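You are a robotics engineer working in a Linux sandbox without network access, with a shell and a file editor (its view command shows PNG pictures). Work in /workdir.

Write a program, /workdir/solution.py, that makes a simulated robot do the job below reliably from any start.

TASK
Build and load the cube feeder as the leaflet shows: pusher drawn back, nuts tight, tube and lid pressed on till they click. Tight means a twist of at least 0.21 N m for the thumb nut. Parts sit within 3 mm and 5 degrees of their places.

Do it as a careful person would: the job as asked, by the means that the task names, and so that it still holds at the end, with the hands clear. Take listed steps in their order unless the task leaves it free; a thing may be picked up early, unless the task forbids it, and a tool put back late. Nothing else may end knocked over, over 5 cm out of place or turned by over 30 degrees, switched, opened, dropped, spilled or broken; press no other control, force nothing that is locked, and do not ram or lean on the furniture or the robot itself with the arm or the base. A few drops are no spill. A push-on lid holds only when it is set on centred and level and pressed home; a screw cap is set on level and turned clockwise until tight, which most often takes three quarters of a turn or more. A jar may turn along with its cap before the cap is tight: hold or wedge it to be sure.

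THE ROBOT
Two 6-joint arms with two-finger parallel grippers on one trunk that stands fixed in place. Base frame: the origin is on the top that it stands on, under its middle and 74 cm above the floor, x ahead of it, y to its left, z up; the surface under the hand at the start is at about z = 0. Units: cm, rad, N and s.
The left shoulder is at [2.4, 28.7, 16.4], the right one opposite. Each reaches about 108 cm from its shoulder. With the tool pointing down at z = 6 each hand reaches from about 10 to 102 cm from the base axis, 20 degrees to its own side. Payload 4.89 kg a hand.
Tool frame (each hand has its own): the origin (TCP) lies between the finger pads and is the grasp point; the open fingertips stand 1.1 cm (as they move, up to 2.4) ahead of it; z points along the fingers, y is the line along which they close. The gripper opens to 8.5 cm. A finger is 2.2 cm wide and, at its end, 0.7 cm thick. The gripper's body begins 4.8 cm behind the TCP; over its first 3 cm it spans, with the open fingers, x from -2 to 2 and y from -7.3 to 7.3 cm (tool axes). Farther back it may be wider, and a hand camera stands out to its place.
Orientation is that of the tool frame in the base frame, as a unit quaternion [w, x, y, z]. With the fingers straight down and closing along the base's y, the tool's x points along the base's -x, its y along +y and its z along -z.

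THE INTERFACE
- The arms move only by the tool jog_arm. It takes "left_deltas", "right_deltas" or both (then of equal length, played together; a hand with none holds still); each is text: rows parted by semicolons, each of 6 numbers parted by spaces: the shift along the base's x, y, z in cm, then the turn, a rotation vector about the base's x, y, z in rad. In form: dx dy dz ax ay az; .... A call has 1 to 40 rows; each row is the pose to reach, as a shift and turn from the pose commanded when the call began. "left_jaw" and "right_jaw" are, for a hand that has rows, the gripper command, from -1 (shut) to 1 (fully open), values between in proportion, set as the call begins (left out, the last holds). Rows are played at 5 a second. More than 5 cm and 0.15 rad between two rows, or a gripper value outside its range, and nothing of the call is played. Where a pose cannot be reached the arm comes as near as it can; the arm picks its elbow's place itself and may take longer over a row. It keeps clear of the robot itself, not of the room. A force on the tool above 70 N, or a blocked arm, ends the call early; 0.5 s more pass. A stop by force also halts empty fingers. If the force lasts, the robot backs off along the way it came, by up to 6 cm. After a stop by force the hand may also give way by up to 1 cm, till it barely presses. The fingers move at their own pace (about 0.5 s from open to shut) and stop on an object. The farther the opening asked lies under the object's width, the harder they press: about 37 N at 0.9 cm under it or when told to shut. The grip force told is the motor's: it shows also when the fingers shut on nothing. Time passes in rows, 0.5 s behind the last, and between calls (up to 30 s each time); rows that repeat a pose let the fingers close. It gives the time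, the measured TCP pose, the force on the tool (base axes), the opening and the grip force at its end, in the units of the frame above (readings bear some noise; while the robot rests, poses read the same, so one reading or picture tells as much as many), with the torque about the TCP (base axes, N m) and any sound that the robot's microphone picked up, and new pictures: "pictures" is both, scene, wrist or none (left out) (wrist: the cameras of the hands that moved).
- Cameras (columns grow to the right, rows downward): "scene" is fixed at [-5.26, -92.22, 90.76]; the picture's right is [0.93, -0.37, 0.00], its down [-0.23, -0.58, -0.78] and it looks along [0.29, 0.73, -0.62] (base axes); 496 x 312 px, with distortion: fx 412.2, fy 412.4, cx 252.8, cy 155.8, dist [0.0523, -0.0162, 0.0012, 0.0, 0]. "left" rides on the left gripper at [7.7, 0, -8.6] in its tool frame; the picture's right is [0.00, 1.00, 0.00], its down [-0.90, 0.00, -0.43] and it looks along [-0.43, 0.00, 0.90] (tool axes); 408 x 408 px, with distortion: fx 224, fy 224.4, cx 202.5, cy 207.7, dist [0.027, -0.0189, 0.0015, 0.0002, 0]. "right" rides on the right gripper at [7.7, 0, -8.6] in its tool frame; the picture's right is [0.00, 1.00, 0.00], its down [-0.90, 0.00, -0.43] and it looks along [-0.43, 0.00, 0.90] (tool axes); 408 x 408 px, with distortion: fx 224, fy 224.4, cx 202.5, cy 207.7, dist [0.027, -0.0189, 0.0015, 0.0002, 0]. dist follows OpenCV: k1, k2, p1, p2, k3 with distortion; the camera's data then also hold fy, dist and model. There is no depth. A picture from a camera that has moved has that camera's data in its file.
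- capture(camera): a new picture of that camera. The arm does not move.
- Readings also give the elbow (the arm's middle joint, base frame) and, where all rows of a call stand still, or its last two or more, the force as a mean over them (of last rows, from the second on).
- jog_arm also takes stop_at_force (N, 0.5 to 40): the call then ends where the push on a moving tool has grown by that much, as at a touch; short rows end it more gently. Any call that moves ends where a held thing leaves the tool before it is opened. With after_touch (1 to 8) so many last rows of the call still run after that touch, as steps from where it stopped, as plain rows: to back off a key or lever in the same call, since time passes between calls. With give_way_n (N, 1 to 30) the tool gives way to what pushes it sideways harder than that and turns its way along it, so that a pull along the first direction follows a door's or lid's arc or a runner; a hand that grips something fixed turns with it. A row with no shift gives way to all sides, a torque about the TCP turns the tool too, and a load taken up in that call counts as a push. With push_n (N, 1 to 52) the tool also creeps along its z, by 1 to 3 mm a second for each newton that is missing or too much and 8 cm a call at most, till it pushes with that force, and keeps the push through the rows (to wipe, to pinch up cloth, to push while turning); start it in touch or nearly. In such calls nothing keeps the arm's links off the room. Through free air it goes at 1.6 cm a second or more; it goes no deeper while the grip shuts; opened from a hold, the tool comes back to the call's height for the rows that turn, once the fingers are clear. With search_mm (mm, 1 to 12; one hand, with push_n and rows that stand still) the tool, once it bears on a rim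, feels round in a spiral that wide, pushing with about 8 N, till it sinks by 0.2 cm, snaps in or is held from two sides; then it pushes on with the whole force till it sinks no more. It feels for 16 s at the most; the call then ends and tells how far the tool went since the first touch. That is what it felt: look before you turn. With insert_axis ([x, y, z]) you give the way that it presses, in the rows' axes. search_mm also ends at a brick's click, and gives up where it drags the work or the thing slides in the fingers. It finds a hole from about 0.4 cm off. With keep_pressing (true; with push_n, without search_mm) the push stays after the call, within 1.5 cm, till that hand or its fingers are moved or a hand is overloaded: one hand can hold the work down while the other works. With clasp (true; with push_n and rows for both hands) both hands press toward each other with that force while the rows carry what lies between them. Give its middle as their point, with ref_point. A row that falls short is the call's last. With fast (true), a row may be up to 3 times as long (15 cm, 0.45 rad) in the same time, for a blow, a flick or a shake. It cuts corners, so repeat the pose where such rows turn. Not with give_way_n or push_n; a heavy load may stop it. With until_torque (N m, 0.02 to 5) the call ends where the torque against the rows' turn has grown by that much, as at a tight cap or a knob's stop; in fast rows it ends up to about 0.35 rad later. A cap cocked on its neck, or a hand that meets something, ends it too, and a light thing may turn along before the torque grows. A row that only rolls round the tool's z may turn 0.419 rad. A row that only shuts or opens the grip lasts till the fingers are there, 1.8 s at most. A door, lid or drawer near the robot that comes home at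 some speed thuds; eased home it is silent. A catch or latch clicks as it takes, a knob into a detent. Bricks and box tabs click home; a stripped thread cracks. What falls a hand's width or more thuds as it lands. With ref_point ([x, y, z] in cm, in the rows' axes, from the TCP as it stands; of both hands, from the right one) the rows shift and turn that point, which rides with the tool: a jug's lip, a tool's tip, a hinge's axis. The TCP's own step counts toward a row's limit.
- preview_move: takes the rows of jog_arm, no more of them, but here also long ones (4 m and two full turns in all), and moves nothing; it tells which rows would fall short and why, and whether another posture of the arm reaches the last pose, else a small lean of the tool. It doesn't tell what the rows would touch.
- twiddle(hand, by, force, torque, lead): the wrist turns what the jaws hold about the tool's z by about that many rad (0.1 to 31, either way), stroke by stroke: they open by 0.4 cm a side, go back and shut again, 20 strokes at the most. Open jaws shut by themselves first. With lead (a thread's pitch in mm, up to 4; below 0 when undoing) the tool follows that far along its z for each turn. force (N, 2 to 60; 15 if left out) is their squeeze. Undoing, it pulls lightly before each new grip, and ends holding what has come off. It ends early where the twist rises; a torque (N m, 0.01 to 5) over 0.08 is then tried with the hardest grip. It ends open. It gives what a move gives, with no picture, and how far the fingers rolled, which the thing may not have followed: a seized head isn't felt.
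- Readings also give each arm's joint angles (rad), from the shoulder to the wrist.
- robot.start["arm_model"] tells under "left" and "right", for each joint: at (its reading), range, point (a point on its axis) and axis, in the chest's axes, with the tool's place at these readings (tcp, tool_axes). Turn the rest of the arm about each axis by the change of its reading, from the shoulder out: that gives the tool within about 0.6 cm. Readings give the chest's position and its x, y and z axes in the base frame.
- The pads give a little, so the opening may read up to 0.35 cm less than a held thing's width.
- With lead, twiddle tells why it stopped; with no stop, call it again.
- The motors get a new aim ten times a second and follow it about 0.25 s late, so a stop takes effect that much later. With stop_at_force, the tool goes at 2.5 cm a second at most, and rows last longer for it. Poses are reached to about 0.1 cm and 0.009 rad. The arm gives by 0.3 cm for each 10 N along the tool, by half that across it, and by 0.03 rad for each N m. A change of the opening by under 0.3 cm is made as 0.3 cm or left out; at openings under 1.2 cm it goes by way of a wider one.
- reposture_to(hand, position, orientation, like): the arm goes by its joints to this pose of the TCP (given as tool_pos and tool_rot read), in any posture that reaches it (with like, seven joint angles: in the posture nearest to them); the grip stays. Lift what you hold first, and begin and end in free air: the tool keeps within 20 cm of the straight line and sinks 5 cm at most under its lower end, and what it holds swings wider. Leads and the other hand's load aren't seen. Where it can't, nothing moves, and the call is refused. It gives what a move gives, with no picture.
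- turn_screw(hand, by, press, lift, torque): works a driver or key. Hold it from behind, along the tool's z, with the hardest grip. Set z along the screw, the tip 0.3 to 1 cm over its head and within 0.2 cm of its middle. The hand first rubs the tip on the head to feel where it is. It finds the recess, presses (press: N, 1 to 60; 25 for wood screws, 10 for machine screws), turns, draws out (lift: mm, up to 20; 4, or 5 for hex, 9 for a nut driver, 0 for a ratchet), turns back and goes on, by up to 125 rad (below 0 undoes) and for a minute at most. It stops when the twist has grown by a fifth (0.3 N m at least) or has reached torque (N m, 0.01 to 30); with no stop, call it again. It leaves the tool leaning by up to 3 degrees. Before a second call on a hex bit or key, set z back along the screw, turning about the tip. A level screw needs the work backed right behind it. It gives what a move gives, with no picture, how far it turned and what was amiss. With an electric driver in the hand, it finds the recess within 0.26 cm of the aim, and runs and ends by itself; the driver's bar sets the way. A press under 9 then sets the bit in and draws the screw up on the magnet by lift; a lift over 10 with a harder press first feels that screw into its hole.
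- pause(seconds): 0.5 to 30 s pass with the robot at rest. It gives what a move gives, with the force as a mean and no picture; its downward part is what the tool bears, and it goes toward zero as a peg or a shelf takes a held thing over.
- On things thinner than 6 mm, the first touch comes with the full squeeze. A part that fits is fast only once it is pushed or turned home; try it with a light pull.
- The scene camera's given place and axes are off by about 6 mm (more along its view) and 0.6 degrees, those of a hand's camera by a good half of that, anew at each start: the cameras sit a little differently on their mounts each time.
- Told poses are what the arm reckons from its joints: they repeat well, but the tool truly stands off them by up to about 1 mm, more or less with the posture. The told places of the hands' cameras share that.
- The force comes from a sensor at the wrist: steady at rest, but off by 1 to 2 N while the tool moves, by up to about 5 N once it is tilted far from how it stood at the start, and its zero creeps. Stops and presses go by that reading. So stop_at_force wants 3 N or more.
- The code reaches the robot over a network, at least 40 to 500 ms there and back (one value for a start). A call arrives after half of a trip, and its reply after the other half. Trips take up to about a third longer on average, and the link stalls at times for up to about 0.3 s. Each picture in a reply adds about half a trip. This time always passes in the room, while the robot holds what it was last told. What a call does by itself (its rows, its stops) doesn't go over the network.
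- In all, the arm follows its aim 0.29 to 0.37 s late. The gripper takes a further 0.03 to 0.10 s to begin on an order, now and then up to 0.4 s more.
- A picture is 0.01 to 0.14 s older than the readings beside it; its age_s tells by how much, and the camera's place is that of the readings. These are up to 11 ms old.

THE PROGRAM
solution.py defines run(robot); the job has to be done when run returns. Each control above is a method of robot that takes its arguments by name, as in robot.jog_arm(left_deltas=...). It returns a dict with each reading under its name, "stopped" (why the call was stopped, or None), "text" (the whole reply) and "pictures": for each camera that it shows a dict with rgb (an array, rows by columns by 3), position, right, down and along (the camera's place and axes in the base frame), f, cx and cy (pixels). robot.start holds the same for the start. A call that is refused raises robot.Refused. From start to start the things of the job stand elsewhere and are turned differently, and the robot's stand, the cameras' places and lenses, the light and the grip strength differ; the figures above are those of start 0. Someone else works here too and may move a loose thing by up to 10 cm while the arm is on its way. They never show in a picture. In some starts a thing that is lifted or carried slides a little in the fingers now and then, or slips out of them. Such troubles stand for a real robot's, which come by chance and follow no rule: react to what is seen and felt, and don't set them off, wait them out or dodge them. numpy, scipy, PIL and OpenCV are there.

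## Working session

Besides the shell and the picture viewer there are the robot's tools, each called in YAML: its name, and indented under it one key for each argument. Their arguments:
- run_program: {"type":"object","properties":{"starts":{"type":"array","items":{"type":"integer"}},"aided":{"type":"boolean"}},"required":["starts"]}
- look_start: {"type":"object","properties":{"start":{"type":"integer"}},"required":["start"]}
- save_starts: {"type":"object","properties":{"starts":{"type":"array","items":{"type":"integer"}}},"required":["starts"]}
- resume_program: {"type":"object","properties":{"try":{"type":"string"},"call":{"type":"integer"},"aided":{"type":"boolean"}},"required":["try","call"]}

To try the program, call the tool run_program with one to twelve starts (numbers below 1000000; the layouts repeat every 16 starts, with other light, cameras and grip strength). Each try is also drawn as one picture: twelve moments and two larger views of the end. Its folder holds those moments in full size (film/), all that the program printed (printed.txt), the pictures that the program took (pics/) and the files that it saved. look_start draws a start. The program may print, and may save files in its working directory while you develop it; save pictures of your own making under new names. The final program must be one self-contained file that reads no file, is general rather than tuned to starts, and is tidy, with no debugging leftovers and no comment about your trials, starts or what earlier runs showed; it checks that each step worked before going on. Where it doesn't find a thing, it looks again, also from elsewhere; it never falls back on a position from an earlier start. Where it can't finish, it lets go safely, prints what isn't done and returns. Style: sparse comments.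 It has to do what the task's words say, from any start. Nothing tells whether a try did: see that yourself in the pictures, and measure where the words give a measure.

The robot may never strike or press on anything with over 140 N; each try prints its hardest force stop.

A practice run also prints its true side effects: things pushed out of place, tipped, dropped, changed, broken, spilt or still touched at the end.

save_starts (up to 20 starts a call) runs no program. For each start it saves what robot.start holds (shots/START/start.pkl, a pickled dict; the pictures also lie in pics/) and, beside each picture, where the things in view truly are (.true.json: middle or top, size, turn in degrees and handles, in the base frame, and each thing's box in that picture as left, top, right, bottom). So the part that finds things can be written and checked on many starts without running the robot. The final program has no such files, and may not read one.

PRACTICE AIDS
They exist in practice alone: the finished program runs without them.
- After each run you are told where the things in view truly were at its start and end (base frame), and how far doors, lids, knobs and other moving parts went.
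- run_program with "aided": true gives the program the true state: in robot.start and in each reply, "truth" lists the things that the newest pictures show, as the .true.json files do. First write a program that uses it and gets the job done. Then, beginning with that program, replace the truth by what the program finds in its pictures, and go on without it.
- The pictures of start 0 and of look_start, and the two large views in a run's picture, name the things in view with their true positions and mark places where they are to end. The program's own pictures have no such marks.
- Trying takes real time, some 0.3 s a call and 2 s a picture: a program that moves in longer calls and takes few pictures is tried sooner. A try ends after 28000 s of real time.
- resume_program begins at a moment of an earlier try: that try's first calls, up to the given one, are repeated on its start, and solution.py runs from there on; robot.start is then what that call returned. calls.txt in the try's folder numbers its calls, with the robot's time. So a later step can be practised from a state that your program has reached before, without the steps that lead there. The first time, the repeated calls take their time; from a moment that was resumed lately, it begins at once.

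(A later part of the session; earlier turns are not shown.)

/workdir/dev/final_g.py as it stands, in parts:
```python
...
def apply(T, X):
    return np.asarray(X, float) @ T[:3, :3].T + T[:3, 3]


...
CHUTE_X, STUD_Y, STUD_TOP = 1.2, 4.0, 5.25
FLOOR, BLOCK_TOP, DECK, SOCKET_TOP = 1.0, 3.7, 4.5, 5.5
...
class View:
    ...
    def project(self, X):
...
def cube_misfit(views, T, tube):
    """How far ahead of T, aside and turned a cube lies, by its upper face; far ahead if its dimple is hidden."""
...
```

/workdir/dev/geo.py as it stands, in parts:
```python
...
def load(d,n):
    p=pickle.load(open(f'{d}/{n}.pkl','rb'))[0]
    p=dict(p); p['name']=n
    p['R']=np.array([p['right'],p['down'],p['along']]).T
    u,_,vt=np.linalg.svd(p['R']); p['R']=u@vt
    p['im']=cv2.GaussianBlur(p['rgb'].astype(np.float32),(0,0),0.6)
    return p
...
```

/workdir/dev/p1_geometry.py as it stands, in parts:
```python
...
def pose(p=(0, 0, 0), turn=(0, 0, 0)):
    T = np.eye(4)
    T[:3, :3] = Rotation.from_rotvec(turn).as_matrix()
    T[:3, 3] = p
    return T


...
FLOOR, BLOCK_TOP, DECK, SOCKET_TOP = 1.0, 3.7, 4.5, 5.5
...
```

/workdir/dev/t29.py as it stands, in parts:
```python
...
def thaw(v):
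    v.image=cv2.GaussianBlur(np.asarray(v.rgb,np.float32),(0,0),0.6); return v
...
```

```bash
cd /workdir/dev; sed -n 560,1085p p4_task.py
```

```text
            raise Trouble(f"there is no room to put the {part.name} down")
        self.set_down(arm, T)


class Builder(Handler):
    """Puts each part in its place."""

    stroke = 0.0  # how far the pusher has to go forward to square the lowest cube
    twists, turn_below = 0, 0.0
    nudged = askew = pusher_shut_in = False

    def home_of(self, part):
        chute = self.bench.base @ pose((CHUTE_X, 0, 0))
        if part.shape is PUSHER:
            return self.bench.base @ pose((PUSHER_BACK, 0, FLOOR))
        if part.shape is BRIDGE:
            return chute @ pose((0, 0, BLOCK_TOP))
        if part.shape is NUT:
            return chute @ pose((0, STUD_Y if part.name == "first nut" else -STUD_Y, DECK))
        if part.shape is TUBE:
            return self.parts["bridge"].pose @ pose((0, 0, DECK - BLOCK_TOP))
        if part.shape is LID:
            return self.parts["tube"].pose @ pose((0, 0, TUBE_HEIGHT - LID_DEPTH))
        return chute @ pose((0, 0, FLOOR + CUBE_SIZE * (ORDER.index(part.name) - ORDER.index("red cube"))))

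    def place_of(self, part):
        """Where the hand brings the part, and how far above that it first comes near other parts."""
        if part.shape is PUSHER:
            return self.home_of(part) @ pose((PUSHER_ENTRY, 0, 0)), BLOCK_TOP - FLOOR
        if part.shape is CUBE:
            return self.parts["tube"].pose @ pose((0, 0, TUBE_HEIGHT - 1.3)), 1.3
        entries = {BRIDGE: STUD_TOP - BLOCK_TOP, NUT: STUD_TOP - DECK, TUBE: SOCKET_TOP - DECK, LID: LID_DEPTH}
        return self.home_of(part), entries[part.shape]

    def fitting_plan(self, arm, part, raised=0.0):
        """The best grasp that both takes the part where it lies and puts it in its place."""
        if tilt_of(part.pose) > 0.07:
            return None
        place, options = self.place_of(part)[0], []
        for grasp in fitting_grasps(part, raised):
            tool = part.pose @ grasp.tool
            room = self.grasp_room(part, grasp, part.pose)
            if room > 0:
                options.append((room + 0.6 * grasp.play + 0.15 * np.cos(yaw_of(tool @ DOWN)), grasp, tool))
        for _, grasp, tool in sorted(options, key=lambda o: -o[0]):
            if not self.reachable(arm, tool):
                continue
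            ends = []
            for S in (S for S in part.symmetries if S[2, 2] > 0.9):
                end = place @ S @ grasp.tool
                q = arm.solve(end)
                if q is not None and self.bench.gap(apply(shifted(end, UP), HAND_BODY), part).min() > 1:
                    ends.append((arm.roll_sign * q[-1] if part.shape is NUT else abs(yaw_of(end @ DOWN)), S, end))
            if part.shape is NUT and len(ends) < 10:
                return None
            if ends:
                return grasp, min(ends, key=lambda e: e[0])[1]
        if part.shape is PUSHER and not raised and self.lies_in_place(part):
            return self.fitting_plan(arm, part, 1.3)  # in its channel it can be moved by its handle alone
        return None

    def lies_in_place(self, part):
        """Whether a loose part already stands in its place, though maybe not home."""
        home = self.home_of(part)
        x, y, z = apply(inv(home), part.middle) - part.shape.middle
        turn = tilt_of(part.pose) if part.shape is NUT else turn_apart(part, part.pose, home)
        return abs(x) < (5 if part.shape is PUSHER else 0.3) and abs(y) < 0.3 and z < 0.9 and turn < 0.1

    def arm_for(self, part):
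        arms = self.arms_near(part.middle, -6 if part.shape in (PUSHER, BRIDGE, NUT) else 6)
        for plan in (self.fitting_plan, self.moving_plan):
            for arm in arms:
                if plan(arm, part):
                    return arm
        return arms[0]

    def fetch(self, part):
        """Brings the part to its place, after setting it straight if need be; gives the arm and its goal."""
        self.round_up(part)
        self.overlook(self.arm_for(part), part)
        self.round_up(part)
        for _ in range(5):
            arm = self.arm_for(part)
            views = self.examine(arm, part)
            plan, in_place = self.fitting_plan(arm, part), self.lies_in_place(part)
            if plan:
                self.pick(arm, part, plan[0], views)
                if in_place:
                    return arm, shifted(arm.tool, (self.place_of(part)[0] - arm.tool @ arm.grip)[2, 3] * UP)
                self.lift(arm)
                return arm, self.line_up(arm, plan[1])
            moved = not in_place and self.relocate(arm, part, views)
            if not moved and self.arm_for(part) is arm and not self.make_room(part):
                break
        if not self.lies_in_place(part):
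            self.dislodge(part)
        self.doubt(part)
        raise Trouble(f"the {part.name} lies where it cannot be taken")

    def make_room(self, part):
        """Moves the part's nearest loose neighbour away."""
        others = [p for p in self.loose_parts() if p is not part and p.pose is not None]
        other = min(others, key=lambda p: norm(p.middle - part.middle), default=None)
        if other is None or norm(other.middle - part.middle) > other.shape.radius + part.shape.radius + 3:
            return False
        arm = self.arm_for(other)
        return self.relocate(arm, other, self.examine(arm, other))

    def line_up(self, arm, symmetry):
        """Brings the held part to just above its place, by a picture that shows both."""
        part = arm.part
        for _ in range(2):
            place, entry = self.place_of(part)
            self.travel(arm, shifted(place @ symmetry, (entry + max(arm.overlap + 0.3, 1.3)) * UP) @ inv(arm.grip))
            view = arm.look()
            self.check_grip(arm, view)
            held = [(part.shape, view.tool @ arm.grip)]
            if self.track_base([view], held):
                break
            self.find_base(arm)
        else:
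            raise Trouble("the feeder base is not where it was")
        if part.shape is TUBE:
            self.track(self.parts["bridge"], [view], held)
        elif part.shape in (CUBE, LID) and not self.track(self.parts["tube"], [view], held) and part.failures < 3:
            self.parts["tube"].done = False
            raise Trouble("the tube is not where it was")
        place, entry = self.place_of(part)
        goal = place @ symmetry @ inv(arm.grip)
        arm.settle(shifted(goal, (entry + 0.45) * UP), arm.grip[:3, 3])
        return goal

    def slide_in(self, arm, goal, force, slack):
        """Lowers the held part into its place, feeling for the way in if it catches."""
        arm.feel(shifted(goal, -0.3 * UP), 4, 0.25)
        note("lowered", (arm.tool[:3, 3] - goal[:3, 3]).round(2), arm.force)
        for options in ({}, {"search_mm": 3}):
            if arm.tool[2, 3] > goal[2, 3] + slack:
                arm.press(force, **options)
                note("pressed", options, (arm.tool[:3, 3] - goal[:3, 3]).round(2), arm.force)
            if arm.tool[2, 3] > goal[2, 3] + slack and arm.force[2] < force / 2:
                arm.feel(placed(arm.tool, (*arm.tool[:2, 3], goal[2, 3] - 0.3)), 4, 0.25)
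                note("lowered again", (arm.tool[:3, 3] - goal[:3, 3]).round(2), arm.force)
        if arm.tool[2, 3] > goal[2, 3] + slack or not arm.holding:
            raise Trouble(f"the {arm.part.name} did not go in")

    def seat_pusher(self, arm, goal):
        self.slide_in(arm, goal, 6, 1.0)
        if arm.tool[2, 3] > goal[2, 3] + 0.2:  # it rubs on a wall: let it sink by itself
            arm.set_width(arm.grasp.width + 0.7)
            arm.feel(goal, 4, 0.25)
            arm.set_width(0)
            note("let sink", (arm.tool[:3, 3] - goal[:3, 3]).round(2), arm.force, arm.width)
        arm.move(shifted(arm.tool, 0.07 * UP))
        forward, home = self.bench.base[:3, 0], self.home_of(arm.part)
        if self.stroke:
            ahead = (inv(home) @ arm.tool @ arm.grip)[0, 3]
            arm.feel(shifted(arm.tool, (self.stroke - ahead) * forward), 8, 0.12)
            note("stroke", round(self.stroke, 2), round(ahead, 2), apply(inv(self.bench.base), (arm.tool @ arm.grip)[:3, 3]).round(2), arm.force)
            self.stroke = 0.0
        for force in (3, 5, 7):
            ahead = (inv(home) @ arm.tool @ arm.grip)[0, 3]
            if ahead > 0.08:
                arm.feel(shifted(arm.tool, -(ahead + 0.3) * forward), force, 0.12)
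                note("drawn back", apply(inv(self.bench.base), (arm.tool @ arm.grip)[:3, 3]).round(2), arm.force)

    def seat_bridge(self, arm, goal):
        self.slide_in(arm, goal, 9, 0.3)

    def seat_nut(self, arm, goal):
        self.slide_in(arm, shifted(goal, 0.65 * UP), 5, 0.3)
        arm.roll(arm.roll_left(), push_n=3, until_torque=0.22)
        note("started", (arm.tool[:3, 3] - goal[:3, 3]).round(2), arm.force)

    def clicks(self):
        """How many push fits were heard to take and have not popped since."""
        return sum(arm.clicks for arm in self.arms.values())

    def check_clicks(self):
        """After a pop, the uppermost push fit has to be pressed on again."""
        fast = [part for part in (self.parts["tube"], self.parts["lid"]) if part.fast]
        if fast and self.clicks() < len(fast):
            fast[-1].fitted = fast[-1].fast = fast[-1].done = False

    def snap_in(self, arm, goal):
        self.slide_in(arm, goal, 9, 0.55)
        for force in (27, 34, 42):
            arm.press(force, 1.6)
            note("pressed home", (arm.tool[:3, 3] - goal[:3, 3]).round(2), arm.force)
            if self.clicks() >= (2 if arm.part.shape is LID else 1):
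                arm.part.fast = True
                arm.back_off(0.02 * max(arm.force[2], 0))
                return
        raise Trouble(f"the {arm.part.name} did not click")

    def seat_cube(self, arm, goal):
        if arm.feel(goal, 4, 0.25) and arm.tool[2, 3] > goal[2, 3] + 0.4:
            self.slide_in(arm, goal, 6, 0.4)
        for width in (CUBE_SIZE - 0.15, CUBE_SIZE + 0.25):  # let go gently, it falls without a spin
            arm.set_width(width)

    def over_nut(self, part, turn, tips):
        """The tool on the nut's axis, its fingertips at this height over the base's foot."""
        return shifted(self.home_of(part) @ rot_z(turn) @ DOWN, (tips - DECK + reach_of(NUT_WIDTH)) * UP)

    def run_down(self, arm, part):
        """Spins the nut with a light grip, the fingertips above the socket, till it bears."""
        point = self.over_nut(part, 0, SOCKET_TOP + 0.18)[:3, 3]
        if norm(arm.tool[:3, 3] - point) > 0.6:
            self.travel(arm, placed(DOWN, point + 2 * UP), 4.4)
            arm.move(placed(DOWN, point), stride=0.6)
        stroke, turned = 5.75, 0.0
        for _ in range(10):
            arm.roll(min(arm.roll_left() - stroke, 0), width=4.0)
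            left = arm.roll_left()
            stopped = arm.roll(stroke, point - arm.tool[:3, 3], NUT_WIDTH - 0.4, until_torque=0.12)["stopped"]
            turned += left - arm.roll_left()
            note("stroke", (arm.tool[:3, 3] - point).round(2), arm.force, round(arm.twist, 2), arm.width, round(left - arm.roll_left(), 1), round(turned, 1))
            if abs(arm.width - NUT_WIDTH) > 0.25:
                arm.set_width(4.4)
                self.lose(part)
                raise Trouble(f"the {part.name} is not on its stud")
            if stopped and (turned > RUN_DOWN or left - arm.roll_left() < 1.5):
                return

    def wrench(self, arm, part):
        """Turns the nut in small steps with a deep, hard grip beside the socket; gives the twist that it bore."""
        starts = [self.over_nut(part, side * PI / 2 + 0.2, DECK + 0.65) for side in (1, -1)]
        starts = [(arm.solve(T, 0, 0.6), T) for T in starts]
        starts = [(abs(q[-1] - arm.joints[-1]), T) for q, T in starts if q is not None]
        if not starts:
            raise Trouble(f"the {part.name} is out of reach")
        start, best = min(starts, key=lambda s: s[0])[1], 0.0
        arm.set_width(NUT_WIDTH + 0.8)
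        arm.roll(arm.roll_sign * (arm.inverse(start)[-1] - arm.joints[-1]), 0.3 * UP, NUT_WIDTH + 0.8)
        for stroke in range(4):
            arm.settle(shifted(start, (0.6 if stroke == 0 else 0) * UP), tolerance=0.06)
            if stroke == 0 and arm.feel(start, 5, 0.25) and arm.tool[2, 3] > start[2, 3] + 0.2:
                raise Trouble(f"the fingers met something beside the {part.name}")
            zero, twists = arm.steady_twist(), []
            arm.set_width(0)
            while len(twists) < 6 and max(twists, default=0) < NUT_TWIST:
                arm.play([np.r_[0, 0, 0, 0.075 * arm.tool[:3, 2]]] * 2)
                twists.append(arm.twist - zero)
            best = max(best, *twists)
            note("wrenched", round(zero, 2), np.round(twists, 2), arm.force, arm.width)
            arm.set_width(NUT_WIDTH + 0.8)
            if not 0.07 < best < NUT_TWIST:
                break
        arm.move(shifted(arm.tool, 0.6 * UP))
        return best

    def tighten(self, arm, part):
        self.take_turn(arm)
        for _ in range(3):
            self.run_down(arm, part)
            if self.wrench(arm, part) > LEAST_TWIST:
                part.fast = True
                return
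        part.fitted = part.fast
        raise Trouble(f"the {part.name} does not come tight")

    def confirm(self, arm, part):
        """Sees whether the part sits in its place."""
        top = apply(self.home_of(part), part.shape.corners)[:, 2].max()
        aim = apply(part.pose, (-4, 0, 0)) if part.shape is PUSHER else part.middle
        offsets = [(-1, 4, 15), (-2, -4, 15)] if part.shape is PUSHER else CLOSE_UPS
        views = self.look_at(arm, (*aim[:2], top), offsets, (0, 1.3, -1.3)[part.failures % 3])
        self.check_base(arm, views, strict=True)
        home, blockers = self.home_of(part), self.bench.assembly(part)
        spread = (1, 0.02, 0.01, 0.002, 0.002, 0.01) if part.shape is PUSHER else (1, 1, 0.5, 0.05, 0.05, 0.3)
        T = align(part.shape, home, views, (6, 5, 4, 3, 2, 1.5, 1.2), spread, axes=home[:3, :3], blockers=blockers)
        score, error = support(part.shape, T, views, blockers=blockers), inv(home) @ T
        share = coverage(part, home, views, self.blockers_for(part))
        turn = tilt_of(error) if part.shape is NUT else norm(turn_between(home, T))
        note("confirm", part.name, round(score, 2), round(share, 2), error[:3, 3].round(2), np.degrees([tilt_of(error), yaw_of(error)]).round(1))
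        felt = part.fast and share > 0.3 and part.failures > 1  # the click or the twist outweighs a poor picture
        if not felt and (score < 0.45 or norm(error[:2, 3]) > 0.28 or abs(error[2, 3]) > 0.35 or turn > 0.08):
            if not part.fast or share < 0.1:
                self.lose(part)
                part.pose = T if score > 0.6 else None
            raise Trouble(f"the {part.name} does not sit in its place")
        self.track(part, views)

    def confirm_cube(self, arm, part):
        """Looks down the tube at how deep the cube lies."""
        views = self.look_at(arm, apply(self.parts["tube"].pose, (0, 0, TUBE_HEIGHT)), [(0, 2.2, 14), (0, -2.2, 14)])
        self.check_base(arm, views, strict=True)
        face = shifted(self.home_of(part), CUBE_SIZE * UP)
        rim = self.parts["tube"].pose[2, 3] + TUBE_HEIGHT - face[2, 3]
        match, height = face_height(views, face, part.colour, np.arange(-1, rim + 2.8, 0.1))
        note("confirm", part.name, round(match, 2), round(height, 2))
        if match < 0.5 or height > rim + 0.3:
            self.lose(part)
            raise Trouble(f"the {part.name} is not in the tube")
        ahead, aside, turn = cube_misfit(views, self.home_of(part), self.parts["tube"].pose)
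        note("misfit", round(ahead, 2), round(aside, 2), round(np.degrees(turn), 1))
        if part.name == "red cube" and height < 1.6:
            self.square_up(part, height > 0.45, ahead, aside, turn)
        elif height > 0.6:
            self.work_pusher(0)
            raise Trouble(f"the {part.name} has stuck on its way down")
        else:
            self.check_outlet(part)
            if part.name == "yellow cube":
                self.turn_below = turn
            else:
                self.square_stack(part, turn)

    def check_outlet(self, newest):
        """A cube's fall may have shifted the lowest one, sideways as far as the channel lets it."""
        view = self.look_in_outlet()
        if view and self.track_base([view]):
            ahead, turn = foot_misfit(view, self.home_of(self.parts["red cube"]))
            self.square_up(newest, False, ahead, CUBE_PLAY, turn)

    def square_stack(self, top, turn):
        """Turns the top cube back with one fingertip inside the tube; the cube below follows in part."""
        self.askew |= max(abs(turn), abs(self.turn_below)) > np.radians(5)
        if self.twists >= 3 or (abs(turn) < TOP_TURN and abs(self.turn_below) < CUBE_TURN):
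            return
        twist = -0.9 * (turn if abs(turn) >= TOP_TURN else self.turn_below)
        tube, width = self.parts["tube"].pose, 4.0
        face = placed(tube, (*tube[:2, 3], self.home_of(top)[2, 3] + CUBE_SIZE))
        tools = [face @ S @ DOWN @ pose((0, -width / 2 - 0.7, -reach_of(width))) for S in spins(2)]
        tools.sort(key=lambda T: abs(yaw_of(T @ DOWN)))
        for arm, tool in itertools.product(self.busy_first(), tools):
            if self.reachable(arm, tool):
                self.twists += 1
                self.take_turn(arm)
                self.travel(arm, shifted(tool, 3.8 * UP), width)
                arm.settle(shifted(tool, 3 * UP), tolerance=0.06)
                if arm.feel(shifted(tool, -0.4 * UP), 3, 0.25) and arm.tool[2, 3] < tool[2, 3] + 0.3:
                    arm.press(3.5, 0.6)
                    arm.jog([face @ rot_z(s * twist) @ inv(face) @ arm.tool for s in (0.5, 1, 1)], push_n=3.5)
                    self.turn_below = 0.0
                note("twisted", round(np.degrees(twist), 1), (arm.tool[:3, 3] - tool[:3, 3]).round(2), arm.force)
                arm.back_off(3.8)
                raise Trouble("a cube lay turned in the tube")

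    def look_in_outlet(self):
        """A view in under the bridge, along the channel; None if no camera can get there."""
        base = self.bench.base
        for (ahead, height), turn, arm in itertools.product(OUTLET_VIEWS, (0, 1.05, -1.05), self.busy_first()):
            R = placed(base, 0) @ rot_z(PI + turn) @ DOWN
            T = placed(R, apply(base, (ahead, 0, height)) - apply(R, CAMERA[:3, 3]))
            if min(self.bench.room(T, self.outline(arm, 0, FULL_OPEN))) > 1.0 and arm.solve(T) is not None:
                note("outlet view", arm.side, ahead, height, turn)
                self.take_turn(arm)
                self.travel(arm, T, FULL_OPEN)
                return arm.look()
        return None

    def work_pusher(self, stroke):
        """Has the pusher moved forward by so much and drawn back again."""
        self.stroke = stroke
        self.parts["pusher"].fitted = self.parts["pusher"].done = False

    def square_up(self, newest, tipped, ahead, aside, turn):
        """Sets the lowest cube right: fingertips push it back, the pusher forward and square."""
        ahead = 1.0 if tipped else ahead
        shift, turned = np.hypot(ahead, aside), abs(turn) > CUBE_TURN
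        self.askew = shift > 0.3 or abs(turn) > np.radians(5)
        wedged, self.nudged = ahead > 0.4 and self.nudged, False
        if not tipped and (newest.failures > 6 or not (turned or shift > CUBE_SHIFT)):
            return
        if ahead > 0.13 and not wedged and (self.nudge_back(ahead) or not tipped and self.shove_back()):
            self.nudged = True
            raise Trouble("the red cube had shifted toward the outlet")
        if self.pusher_shut_in:
            return
        if wedged or tipped:
            self.work_pusher(0.75)
        elif turned and ahead < 0.2:
            self.work_pusher(PUSHER_GAP + np.clip(ahead + 0.25, 0.05, 0.2))
        elif ahead < -0.14:
            self.work_pusher(PUSHER_GAP - 0.06)
        else:
            return
        raise Trouble("the red cube lies askew before the pusher")

    def nudge_back(self, ahead):
        """Pushes the lowest cube back under the tube with the shut fingertips, if the hand can get there."""
        behind_fingers = hand_points(0)[hand_points(0)[:, 2] < -1.5]
        arms = self.arms_near(self.parts["red cube"].middle)
        for lean, arm, sense in itertools.product((0.85, 0.75, 0.62), arms, (1, -1)):
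            tip = (CHUTE_X + CUBE_SIZE / 2 + 1.1 * np.cos(lean), 0, FLOOR + 0.17 + 1.1 * np.sin(lean))
            end = self.bench.base @ Grasp(tip, sense * Y_AXIS, 0, -apply(rot_y(lean), UP), 0).tool
            start = shifted(end, (ahead + 0.5) * self.bench.base[:3, 0])
            if all(min(self.bench.room(T, behind_fingers)) > 0.1 and self.reachable(arm, T) for T in (start, end)):
                self.take_turn(arm)
                self.travel(arm, start @ pose((0, 0, -4)), 0)
                if not arm.feel(start, 4):
                    arm.settle(start, (0, 0, reach_of(0)))
                    arm.feel(end, 3, 0.12)
                    note("nudged", lean, sense, (arm.tool[:3, 3] - end[:3, 3]).round(2), arm.force)
                    arm.move(start, stride=1.0)
                arm.back_off(4)
                return True
        return False

    def shove_back(self):
        """Pushes the lowest cube back with the face of a loose one, held by its outer edge."""
        cubes = [part for part in self.loose_parts() if part.shape is CUBE and part.pose is not None]
        outlet = pose((OUTLET_X, 0, FLOOR))
        for sense, part, arm, S in itertools.product((-1, 1), cubes, self.arms.values(), spins(4)):
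            grasp, T = Grasp((1.22, 0, 1.9), sense * Y_AXIS, CUBE_SIZE, -apply(rot_y(0.2), UP), 0.4), part.pose @ S
            if tilt_of(T) < 0.07 and self.grasp_room(part, grasp, T) > 0 and self.reachable(arm, T @ grasp.tool):
                end = self.bench.base @ outlet @ grasp.tool
                if min(self.bench.room(end, HAND_BODY)) > 0.3 and self.reachable(arm, end):
                    break
        else:
            return False
        views = self.examine(arm, part)
        part.pose = min((part.pose @ S for S in spins(4)), key=lambda P: norm(turn_between(P, T)))
        self.pick(arm, part, grasp, views)
        self.lift(arm)
        self.check_grip(arm, arm.look())
        self.travel(arm, shifted(self.bench.base @ outlet, 3 * UP) @ inv(arm.grip))
        self.track_base([arm.look()], [(CUBE, arm.tool @ arm.grip)])
        start = self.bench.base @ outlet @ inv(arm.grip)
        arm.settle(shifted(start, UP), arm.grip[:3, 3])
        self.slide_in(arm, start, 4, 0.3)
        start = shifted(arm.tool, 0.08 * UP)
        arm.move(start)
        arm.feel(shifted(start, (CHUTE_X + CUBE_SIZE - OUTLET_X) * self.bench.base[:3, 0]), 3, 0.12)
        note("shoved", apply(inv(self.bench.base), (arm.tool @ arm.grip)[:3, 3]).round(2), arm.force)
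        arm.move(start, stride=0.5)
        self.lift(arm)
        self.put_aside(arm)
        return True

    def fit(self, part):
        if part.shape is PUSHER and self.parts["bridge"].fitted and not part.fitted and part.failures % 4 == 3:
            part.pose, part.fitted = self.home_of(part), True  # it cannot be got at: see whether it will do as it is
            self.pusher_shut_in, self.stroke = True, 0.0
        if not part.fitted:
            arm, goal = self.fetch(part)
            {PUSHER: self.seat_pusher, BRIDGE: self.seat_bridge, NUT: self.seat_nut, TUBE: self.snap_in,
             CUBE: self.seat_cube, LID: self.snap_in}[part.shape](arm, goal)
            part.pose, part.fitted, arm.part = self.home_of(part), True, None
            if part.shape is not NUT:
                self.release(arm)
        if part.shape is NUT:
            self.tighten(self.busy, part)
            self.busy.back_off(3)
        (self.confirm_cube if part.shape is CUBE else self.confirm)(self.busy, part)

    def recover(self):
        """Gets the hand free and empty after a step went wrong."""
        arm = self.busy
        if arm is None:
            return
        if arm.part is not None:
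            arm.set_width(0)
            if not arm.holding:
                part, arm.part = arm.part, None
                self.lose(part, arm.tool[:3, 3])
                if part.shape is CUBE and self.bench.on_feeder(part.last_seen):
                    part.pose, part.fitted = self.home_of(part), True  # it may have fallen into the tube
            elif arm.part.shape is PUSHER and self.parts["bridge"].fitted:  # its nose is under the bridge
                arm.part.pose = arm.tool @ arm.grip
                self.release(arm)
        if arm.tool[2, 3] < 25:
            arm.back_off(4)
        if arm.part is not None:
            self.put_aside(arm)

    def attempt(self, step, *arguments):
        """Gives what went wrong, if anything did."""
        try:
            if self.upset:
                self.recover()
            step(*arguments)
            self.upset = None
        except Exception as trouble:
            print(f"Setback: {trouble}.")
            note("TROUBLE", repr(trouble))
            self.upset = trouble
        return self.upset

    def build(self):
        if all(self.attempt(self.take_stock) for _ in range(3)):
            return
        steps = [self.parts[name] for name in ORDER]
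        while not all(part.done for part in steps):
            part = next(part for part in steps if not part.done)
            if self.attempt(self.fit, part):
                part.failures += 1
                if part.failures > MOST_FAILURES:
                    return
            else:
                part.done = True
                if part.shape in (TUBE, LID):
                    self.parts["pusher"].done = False  # to be looked at once more
            self.check_clicks()

    def withdraw(self):
        """Leaves both hands empty and clear of the work."""
        arm = self.busy
        if arm is None:
            return
        if all(self.attempt(lambda: None) for _ in range(2)) and arm.part is not None:
            with contextlib.suppress(Trouble):
                arm.feel(placed(arm.tool, (*arm.tool[:2, 3], 0)), 4)
            with contextlib.suppress(Trouble):
                self.release(arm)
        with contextlib.suppress(Trouble):
            self.travel(arm, arm.rest)


def run(robot):
    builder = Builder(robot)
    builder.build()
    cause = builder.upset
    builder.withdraw()
    undone = [name for name in ORDER if not builder.parts[name].done]
    if builder.askew:
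        print("A cube could not be set quite right and may lie over 3 mm or 5 degrees off its place.")
    print(f"Not done: {', '.join(undone)}. Stopped because {cause}." if undone else "The feeder is built and loaded.")
```

```bash
cd /workdir/dev; cat > t40.py <<'E'
from t19 import *
import pickle,cv2
D=pickle.load(open('tubes2.pkl','rb'))
def crop(v,p,r,size=220):
    uv=v.project(np.array([p]))
    uv=np.asarray(uv[0] if isinstance(uv,tuple) else uv).reshape(-1)[:2]
    M=np.array([[size/(2*r),0,size/2-uv[0]*size/(2*r)],[0,size/(2*r),size/2-uv[1]*size/(2*r)]])
    return cv2.warpAffine(np.ascontiguousarray(np.asarray(v.rgb,np.uint8)[...,::-1]),M,(size,size),flags=cv2.INTER_CUBIC)
cols=[]
for run,res,outs in D:
    ims=[]
    reds=[r for r in res if r[0]==0]
    k,m,B,vs=reds[-1]
    ims.append(crop(vs[0],apply(B,np.array([CHUTE_X,0,FLOOR+2.5])),32))
    B,v=outs[-1]
    ims.append(crop(v,apply(B,np.array([CHUTE_X+1.25,0,FLOOR+1.2])),36))
    im=np.vstack(ims); cv2.putText(im,run[-3:],(4,16),0,.6,(0,255,255),2); cols.append(im)
cv2.imwrite('chk072.png',np.vstack([np.hstack(cols[:6]),np.hstack(cols[6:])]))
E
OMP_NUM_THREADS=1 python3 t40.py
```

```text
(no output)
```

View /workdir/dev/chk072.png

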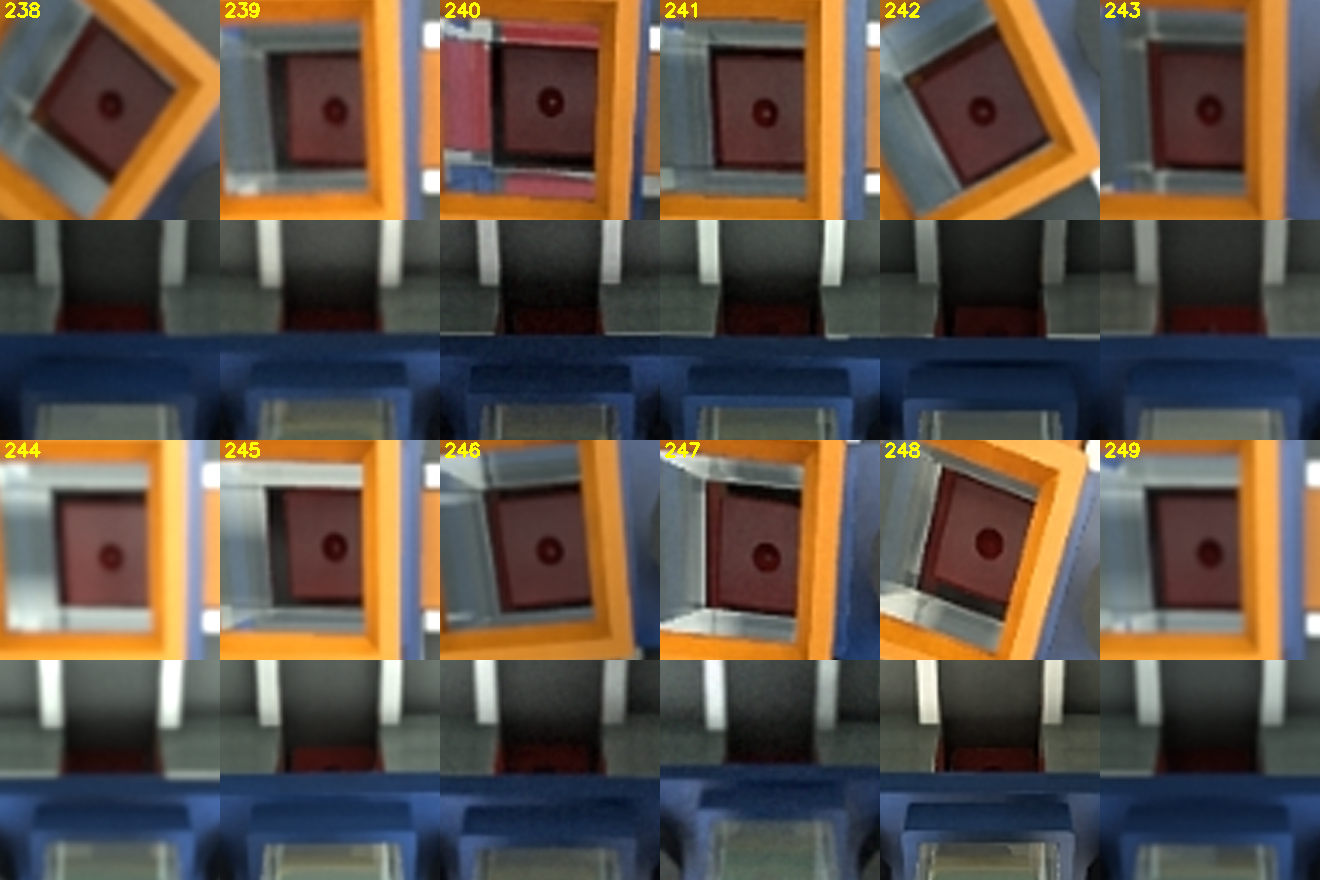

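```bash
cd /workdir/dev; ls ../runs/072_start245; cat > t41.py <<'E'
from t29 import *
D=pickle.load(open('tubes2.pkl','rb'))
for run,res,outs in D:
    o=[]
    for k,m,B,vs in res:
        vs=[thaw(v) for v in vs]
        try:
            a,s,t=cube_misfit(vs,B@pose((CHUTE_X,0,FLOOR+2.5*k)),B@pose((CHUTE_X,0,DECK)))
            o.append((k,round(float(a),2),round(float(s),2),round(float(np.degrees(t)),1)))
        except Exception as e: o.append((k,repr(e)))
    print(run[-3:],o)
E
OMP_NUM_THREADS=1 python3 t41.py; grep -n "^[A-Z_, ]* = " p1_geometry.py p4_task.py | head -60
```

```text
calls.txt
film
film.png
pics
printed.txt
solution.py
238 [(0, 0.09, 0.05, -0.1), (1, -0.06, 0.16, 0.9), (2, 0.01, 0.09, -0.7)]
239 [(0, -0.14, 0.05, -2.5), (1, 0.08, 0.01, 0.4), (2, -0.08, 0.12, 1.2)]
240 [(0, -0.16, -0.2, 0.3), (0, -0.03, -0.18, -1.1), (1, -0.01, -0.17, 0.3), (2, 0.0, -0.06, 2.5)]
241 [(0, 0.15, 0.06, -0.2), (1, -0.02, -0.02, -2.5), (2, -0.11, -0.09, 1.6)]
242 [(0, -0.05, -0.17, -0.7), (1, -0.1, -0.03, 0.3), (2, 0.0, 0.12, 0.2)]
243 [(0, 0.0, 0.0, 0.6), (1, -0.07, 0.06, 0.5), (2, -0.07, -0.16, 1.1)]
244 [(0, -0.03, 0.2, -0.3), (1, -0.04, -0.01, 0.5), (1, -0.21, 0.04, 0.3), (2, -0.02, 0.03, -2.1)]
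245 [(0, -0.12, -0.07, -0.4), (1, 0.16, 0.08, -0.5), (1, 0.16, 0.08, -0.0), (2, 0.13, 0.01, -1.4)]
246 [(0, 0.46, 0.0, -1.1), (0, 0.02, -0.03, 0.6), (1, -0.01, 0.17, -0.5), (2, -0.01, 0.07, -0.3)]
247 [(0, -0.06, -0.07, -5.7), (0, 0.18, -0.08, -2.0), (1, -0.05, 0.12, -2.1), (1, -0.1, 0.06, -0.6), (2, -0.12, 0.1, -0.8)]
248 [(0, -0.14, -0.04, -0.6), (1, 0.13, 0.12, 0.1), (2, 0.08, 0.07, 0.4)]
249 [(0, -0.01, 0.08, 0.2), (1, 0.07, -0.12, -0.0), (2, 0.06, 0.09, 0.2)]
p1_geometry.py:17:PI = np.pi
p1_geometry.py:18:UP = np.array([0.0, 0.0, 1.0])
p1_geometry.py:19:BOARD_TOP = 1.2
p1_geometry.py:20:BOARD_SIZE = (26.0, 56.0)
p1_geometry.py:26:    T = np.eye(4)
p1_geometry.py:93:DOWN = rot_y(PI)
p1_geometry.py:94:FACES = [np.eye(4), rot_x(PI), rot_x(PI / 2), rot_x(-PI / 2), rot_y(PI / 2), rot_y(-PI / 2)]
p1_geometry.py:197:CHUTE_X, STUD_Y, STUD_TOP = 1.2, 4.0, 5.25
p1_geometry.py:198:FLOOR, BLOCK_TOP, DECK, SOCKET_TOP = 1.0, 3.7, 4.5, 5.5
p1_geometry.py:199:TUBE_HEIGHT, CUBE_SIZE = 6.6, 2.5
p1_geometry.py:220:BASE = base_shape()
p1_geometry.py:221:CUBE = cube_shape()
p1_geometry.py:222:PUSHER = Shape([box(-3.5, 3.5, -1.4, 1.4, 0, 2.4), box(-3.5, -1.95, -1.4, 1.4, 2.4, 5.0)])
p1_geometry.py:223:BRIDGE = Shape(frame(2.4, 5.3, 1.44, 0, 0.8) + frame(2.1, 2.1, 1.71, 0.8, 1.8),
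p1_geometry.py:225:NUT = Shape([Solid(polygon(0, 0, 1.5, 12, 0.5), 0.5, 1.5), Solid(polygon(0, 0, 0.84, 16), 0, 0.5)],
p1_geometry.py:227:TUBE = Shape(funnel(2.0, 1.38, 1.65, 5.6, TUBE_HEIGHT), clear=[box(-1.66, 1.66, -1.66, 1.66, 0, 5.6)], step=0.12)
p1_geometry.py:228:LID = Shape([box(-2.33, 2.33, -2.33, 2.33, 0, 1.15), Solid(polygon(0, 0, 0.97, 24), 1.15, 2.42)],
p1_geometry.py:230:BOARD = Shape([box(-BOARD_SIZE[0] / 2, BOARD_SIZE[0] / 2, -BOARD_SIZE[1] / 2, BOARD_SIZE[1] / 2, 0, BOARD_TOP)],
p1_geometry.py:232:LEAFLET = Shape([Solid(np.array([[-0.2, -1], [20, -1], [14, 27], [13, 27], [-0.2, 0.5]]), -22, 22)], step=9)
p1_geometry.py:281:FULL_OPEN = 8.5
p1_geometry.py:282:CAMERA = pose((7.7, 0, -8.6)) @ rot_y(-0.4445) @ rot_z(PI / 2)
p1_geometry.py:304:    X = np.array(list(itertools.product(*axes)))
p1_geometry.py:312:HAND_BODY = np.vstack([skin(box(-2, 2, -7.3, 7.3, -9, -4.8), 2.0), skin(box(2, 10.5, -3, 3, -13, -7.2), 2.0),
p4_task.py:5:ORDER = ("pusher", "bridge", "first nut", "second nut", "tube", "red cube", "yellow cube", "green cube", "lid")
p4_task.py:6:PUSHER_BACK, PUSHER_ENTRY, PUSHER_GAP = -3.9, 0.55, 0.36
p4_task.py:7:LID_DEPTH, OUTLET_X = 0.8, 5.35
p4_task.py:8:CUBE_SHIFT, CUBE_PLAY, CUBE_TURN, TOP_TURN = 0.25, 0.19, np.radians(4.0), np.radians(2.5)
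p4_task.py:9:MOST_FAILURES = 14
p4_task.py:10:WALL_BEHIND = 21.0  # a wall may rise right behind the leaflet's stand
p4_task.py:11:NUT_WIDTH, RUN_DOWN, NUT_TWIST, LEAST_TWIST = 2.9, 25.0, 0.31, 0.26
p4_task.py:12:CLOSE_UPS = ((-1, 4.5, 15), (-8, -4.5, 15))
p4_task.py:13:OUTLET_VIEWS = ((16, 18), (15, 20), (15, 21), (14, 20))
p4_task.py:14:FEEDER_LEVELS = BOARD_TOP + np.array([FLOOR, 2.3, BLOCK_TOP, SOCKET_TOP, DECK + TUBE_HEIGHT])
p4_task.py:15:PLATE_SPOTS = [(x, y, FLOOR + 1) for x in (-7, -4, 6.5) for y in (-4, 4)] + [(5.2, 0, FLOOR + 1)]
p4_task.py:16:LEVEL = (1, 1, 0.001, 1e-4, 1e-4, 0.2)
p4_task.py:129:            R = self.leaning(arm, point, lean, way) @ rot_z(yaw + turn)
p4_task.py:173:            T = align(BASE, T, near, (5, 4, 3, 2, 1.5), (3, 3, 0.3, 0.01, 0.01, 1), blockers=blockers)
p4_task.py:190:        T = align(BASE, self.bench.base, views, (6, 4, 3, 2, 1.5, 1.2), spread, blockers=blockers)
p4_task.py:215:        T = calibrate(arm.eye, BASE, self.bench.base, views, 0.02)
p4_task.py:369:        T = placed(rot_z(yaw_of(T)), (*T[:2, 3], level if grounded else T[2, 3]))
p4_task.py:376:        T = align(part.shape, part.pose, views, (3, 2, 1.5, 1.2), LEVEL, blockers=blockers)
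p4_task.py:407:        T = align(part.shape, part.pose, [view], (4, 3, 2), (1, 1, 0.01, 0.01, 0.01, 0.3), held=True)
p4_task.py:413:        T = align(part.shape, part.pose, views + [view], (2, 1.5, 1.2), blockers=blockers)
p4_task.py:476:            T = rest_at(part.shape, S @ R, spot, BOARD_TOP)
p4_task.py:534:            R = heading @ rot_y(lean) @ DOWN @ roll
p4_task.py:556:        R = arm.tool @ arm.grip
p4_task.py:557:        R = placed(R if tilt_of(R) > 0.5 else rot_z(yaw_of(R)), np.zeros(3))
p4_task.py:558:        T = next(self.landings(arm, part, arm.grasp, R, self.free_spots(arm, part, arm.tool[:3, 3]), arm.tool), None)
p4_task.py:831:        T = align(part.shape, home, views, (6, 5, 4, 3, 2, 1.5, 1.2), spread, axes=home[:3, :3], blockers=blockers)
p4_task.py:904:            R = placed(base, 0) @ rot_z(PI + turn) @ DOWN
p4_task.py:905:            T = placed(R, apply(base, (ahead, 0, height)) - apply(R, CAMERA[:3, 3]))
```

```bash
cd /workdir/runs; head -3 072_start245/calls.txt | cut -c1-200; grep -n "until_torque" 072_start245/calls.txt | awk '{print $1,$2,$3,$4}' | tr '\n' ';' | cut -c1-1500; echo; grep -n "until_torque" 072_start246/calls.txt | awk '{print $1,$2,$3,$4}' | tr '\n' ';' | cut -c1-1500; echo; ls 072_start245/pics/*.png | xargs -n1 basename | tr '\n' ' ' | sed 's/.png//g;s/_left/l/g;s/_right/r/g'; echo; ls 072_start246/pics/*.png | xargs -n1 basename | tr '\n' ' '| sed 's/.png//g;s/_left/l/g;s/_right/r/g'
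```

```text
1 2.7 s jog_arm
2 5.0 s jog_arm
3 5.1 s capture


000l 000r 000_scene 004l 006l 010r 012r 015r 017r 020r 023r 025r 030l 032l 035l 038l 040l 043l 045l 047l 050l 057l 069l 071l 073l 076l 078l 081l 088l 098l 100l 103l 105l 107l 109l 116l 225r 227r 229r 231r 282r 284r 288l 290l 292l 294l 301l 307l 309l 311l 318l 323l 325l 327l 333l 401l 403l 407r 409r 411r 413r 419r 434r 436r 438r 440r 442r 444r 446r 448r 455r 467r 469r 471r 473r 475r 477r 483r 497r 499r 501r 505l 507l 509l 512l 525l 527l 529l 531l 533l 536r 538r 540r 543r 549r 560r 562r 564r 566r 568r 570r 573r 579r 584r 586r 588r 594r 604r 607r 609r 611r 
000l 000r 000_scene 005l 008l 012r 015r 018r 020r 023r 026r 028r 033l 035l 038l 041l 043l 046l 048l 051l 053l 061l 067l 070l 072l 080l 092l 094l 096l 099l 101l 103l 110l 117l 120l 122l 124l 126l 129l 131l 133l 140l 171l 173l 176l 178l 180l 182l 189l 194l 196l 199l 205l 230r 232r 236l 238l 240l 242l 244l 247l 272l 274l 278r 280r 282r 284r 290r 299r 301r 303r 305r 307r 309r 311r 313r 320r 330r 332r 336l 338l 340l 345l 347l 357l 363l 365l 367l 369l 371l 373l 380l 389l 391l 393l 396r 399r 401r 403r 409r 417r 419r 421r 424r 426r 428r 430r 437r 445r 447r 450r 452r 
```

```bash
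cd /workdir/runs; python3 - <<'E'
import glob,cv2,numpy as np
rows=[]
for s,ns in ((245,(116,225,227,231,282,284)),(246,(140,171,173,178,194,230))):
    ims=[]
    for n in ns:
        f=glob.glob(f'072_start{s}/pics/{n:03d}_*.png')[0]
        im=cv2.imread(f); im=cv2.resize(im,(300,300)); cv2.putText(im,f'{s} '+f.split('/')[-1],(4,14),0,.5,(0,255,255),1); ims.append(im)
    rows.append(np.hstack(ims))
cv2.imwrite('/workdir/dev/chk072b.png',np.vstack(rows))
E
sed -n '100,260p' 072_start245/calls.txt | awk '{printf "%s:%s:%s ",$1,$2,substr($4,1,3)}'
```

```text
100:217.9:jog 101:219.2:jog 102:221.2:jog 103:222.1:jog 104:223.4:jog 105:224.4:pau 106:225.7:jog 107:226.8:jog 108:227.8:jog 109:228.9:jog 110:230.0:jog 111:231.1:jog 112:232.1:jog 113:233.4:jog 114:234.3:jog 115:236.8:jog 116:243.1:jog 117:247.6:jog 118:250.0:jog 119:251.2:jog 120:252.9:jog 121:253.8:jog 122:254.7:jog 123:255.5:jog 124:256.9:jog 125:258.0:pau 126:259.3:jog 127:260.3:jog 128:261.4:jog 129:262.5:jog 130:263.5:jog 131:264.6:jog 132:265.7:jog 133:266.9:jog 134:267.8:jog 135:270.3:jog 136:276.4:jog 137:280.9:jog 138:286.9:jog 139:291.4:jog 140:296.1:jog 141:299.6:jog 142:301.7:jog 143:303.0:jog 144:305.1:jog 145:306.0:jog 146:306.8:jog 147:308.1:jog 148:309.1:pau 149:310.4:jog 150:311.5:jog 151:312.6:jog 152:313.6:jog 153:314.7:jog 154:315.8:jog 155:316.9:jog 156:318.1:jog 157:319.6:jog 158:320.6:pau 159:321.9:jog 160:323.0:jog 161:324.1:jog 162:325.1:jog 163:326.2:jog 164:327.3:jog 165:328.3:jog 166:329.6:jog 167:331.1:jog 168:332.1:pau 169:333.4:jog 170:334.5:jog 171:335.6:jog 172:336.6:jog 173:337.7:jog 174:338.8:jog 175:339.9:jog 176:341.1:jog 177:342.6:jog 178:343.5:jog 179:344.3:jog 180:345.4:pau 181:346.7:jog 182:347.7:jog 183:348.8:jog 184:349.9:jog 185:351.0:jog 186:352.0:jog 187:353.2:jog 188:354.5:jog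 189:355.4:jog 190:356.6:jog 191:362.3:jog 192:366.1:jog 193:366.1:cap 194:368.9:jog 195:369.0:cap 196:370.7:jog 197:370.8:cap 198:373.9:jog 199:374.0:cap 200:376.4:jog 201:377.7:jog 202:378.9:jog 203:380.0:jog 204:381.3:jog 205:385.2:jog 206:387.1:jog 207:388.8:jog 208:391.2:jog 209:392.1:jog 210:393.4:jog 211:394.4:pau 212:395.7:jog 213:396.8:jog 214:397.8:jog 215:398.9:jog 216:400.0:jog 217:401.1:jog 218:402.1:jog 219:403.8:jog 220:404.7:jog 221:407.8:jog 222:410.0:jog 223:411.1:jog 224:413.4:jog 225:414.2:jog 226:415.5:jog 227:416.5:pau 228:417.8:jog 229:418.9:jog 230:419.9:jog 231:421.0:jog 232:422.1:jog 233:423.1:jog 234:424.2:jog 235:425.5:jog 236:426.9:jog 237:428.0:pau 238:429.2:jog 239:430.3:jog 240:431.4:jog 241:432.4:jog 242:433.5:jog 243:434.8:jog 244:435.7:jog 245:436.7:jog 246:440.3:jog 247:440.3:cap 248:442.1:jog 249:442.1:cap 250:448.0:jog 251:453.2:jog 252:453.3:cap 253:456.3:jog 254:456.3:cap 255:458.3:jog 256:458.5:cap 257:467.2:jog 258:467.3:cap 259:469.7:jog 260:470.6:jog 
```

View /workdir/dev/chk072b.png

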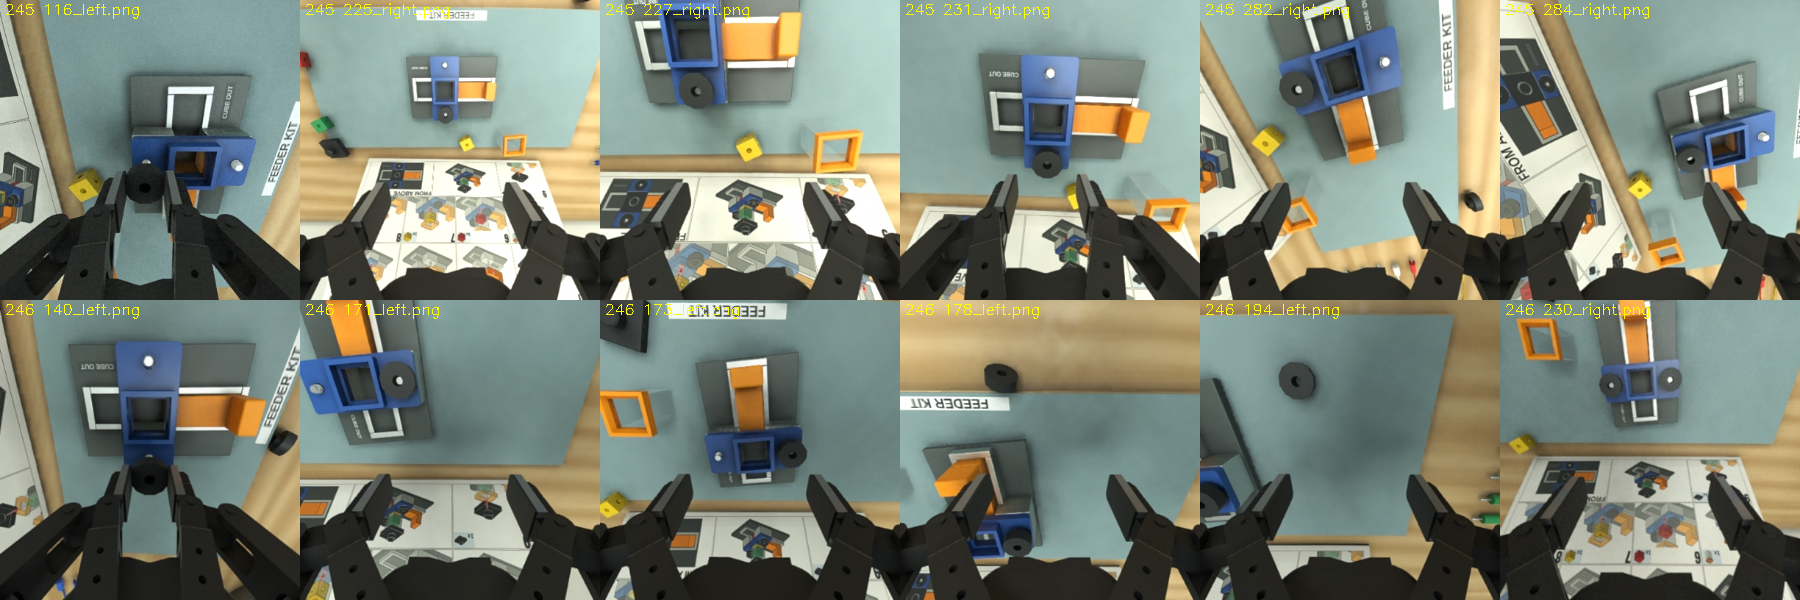

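```bash
cd /workdir; cmp solution.py runs/072_start249/solution.py && cmp solution.py runs/071_start226/solution.py && echo "same as tested"; python3 -m py_compile solution.py && echo compiles; grep -nE "open\(|pickle|np\.load|imread|imwrite|truth|note\(|start[0-9 ]+[0-9]" solution.py | head; grep -nE "^(import|from) " solution.py; for s in runs/071_* runs/072_*; do echo -n "${s##*start}: "; tr '\n' ' ' < $s/printed.txt | sed 's/Setback: //g;s/The feeder is built and loaded./OK/'; echo; done
```

```text
same as tested
compiles
6:import collections
7:import contextlib
8:import functools
9:import itertools
11:import cv2
12:import numpy as np
13:from scipy.spatial import cKDTree
14:from scipy.spatial.transform import Rotation
15:from scipy.stats import trim_mean
226: OK 
227: the red cube had shifted toward the outlet. OK 
228: the pusher is not where it was. OK 
229: OK 
230: OK 
231: the red cube had shifted toward the outlet. OK 
232: OK 
233: a cube lay turned in the tube. the lid is not where it was. OK 
234: the left arm was stopped: stopped in row 8 (left hand): the held thing left the tool; the commanded pose is now the measured one. OK 
235: the red cube had shifted toward the outlet. OK 
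236: a cube lay turned in the tube. OK 
237: OK 
238: OK 
239: OK 
240: the red cube lies askew before the pusher. OK 
241: OK 
242: OK 
243: the pusher has moved. OK 
244: the red cube had shifted toward the outlet. the lid is not where it was. OK 
245: the first nut does not come tight. the red cube lies askew before the pusher. OK 
246: the second nut is not on its stud. the red cube had shifted toward the outlet. OK 
247: the red cube lies askew before the pusher. the red cube had shifted toward the outlet. OK 
248: OK 
249: the lid is not where it was. OK 
```

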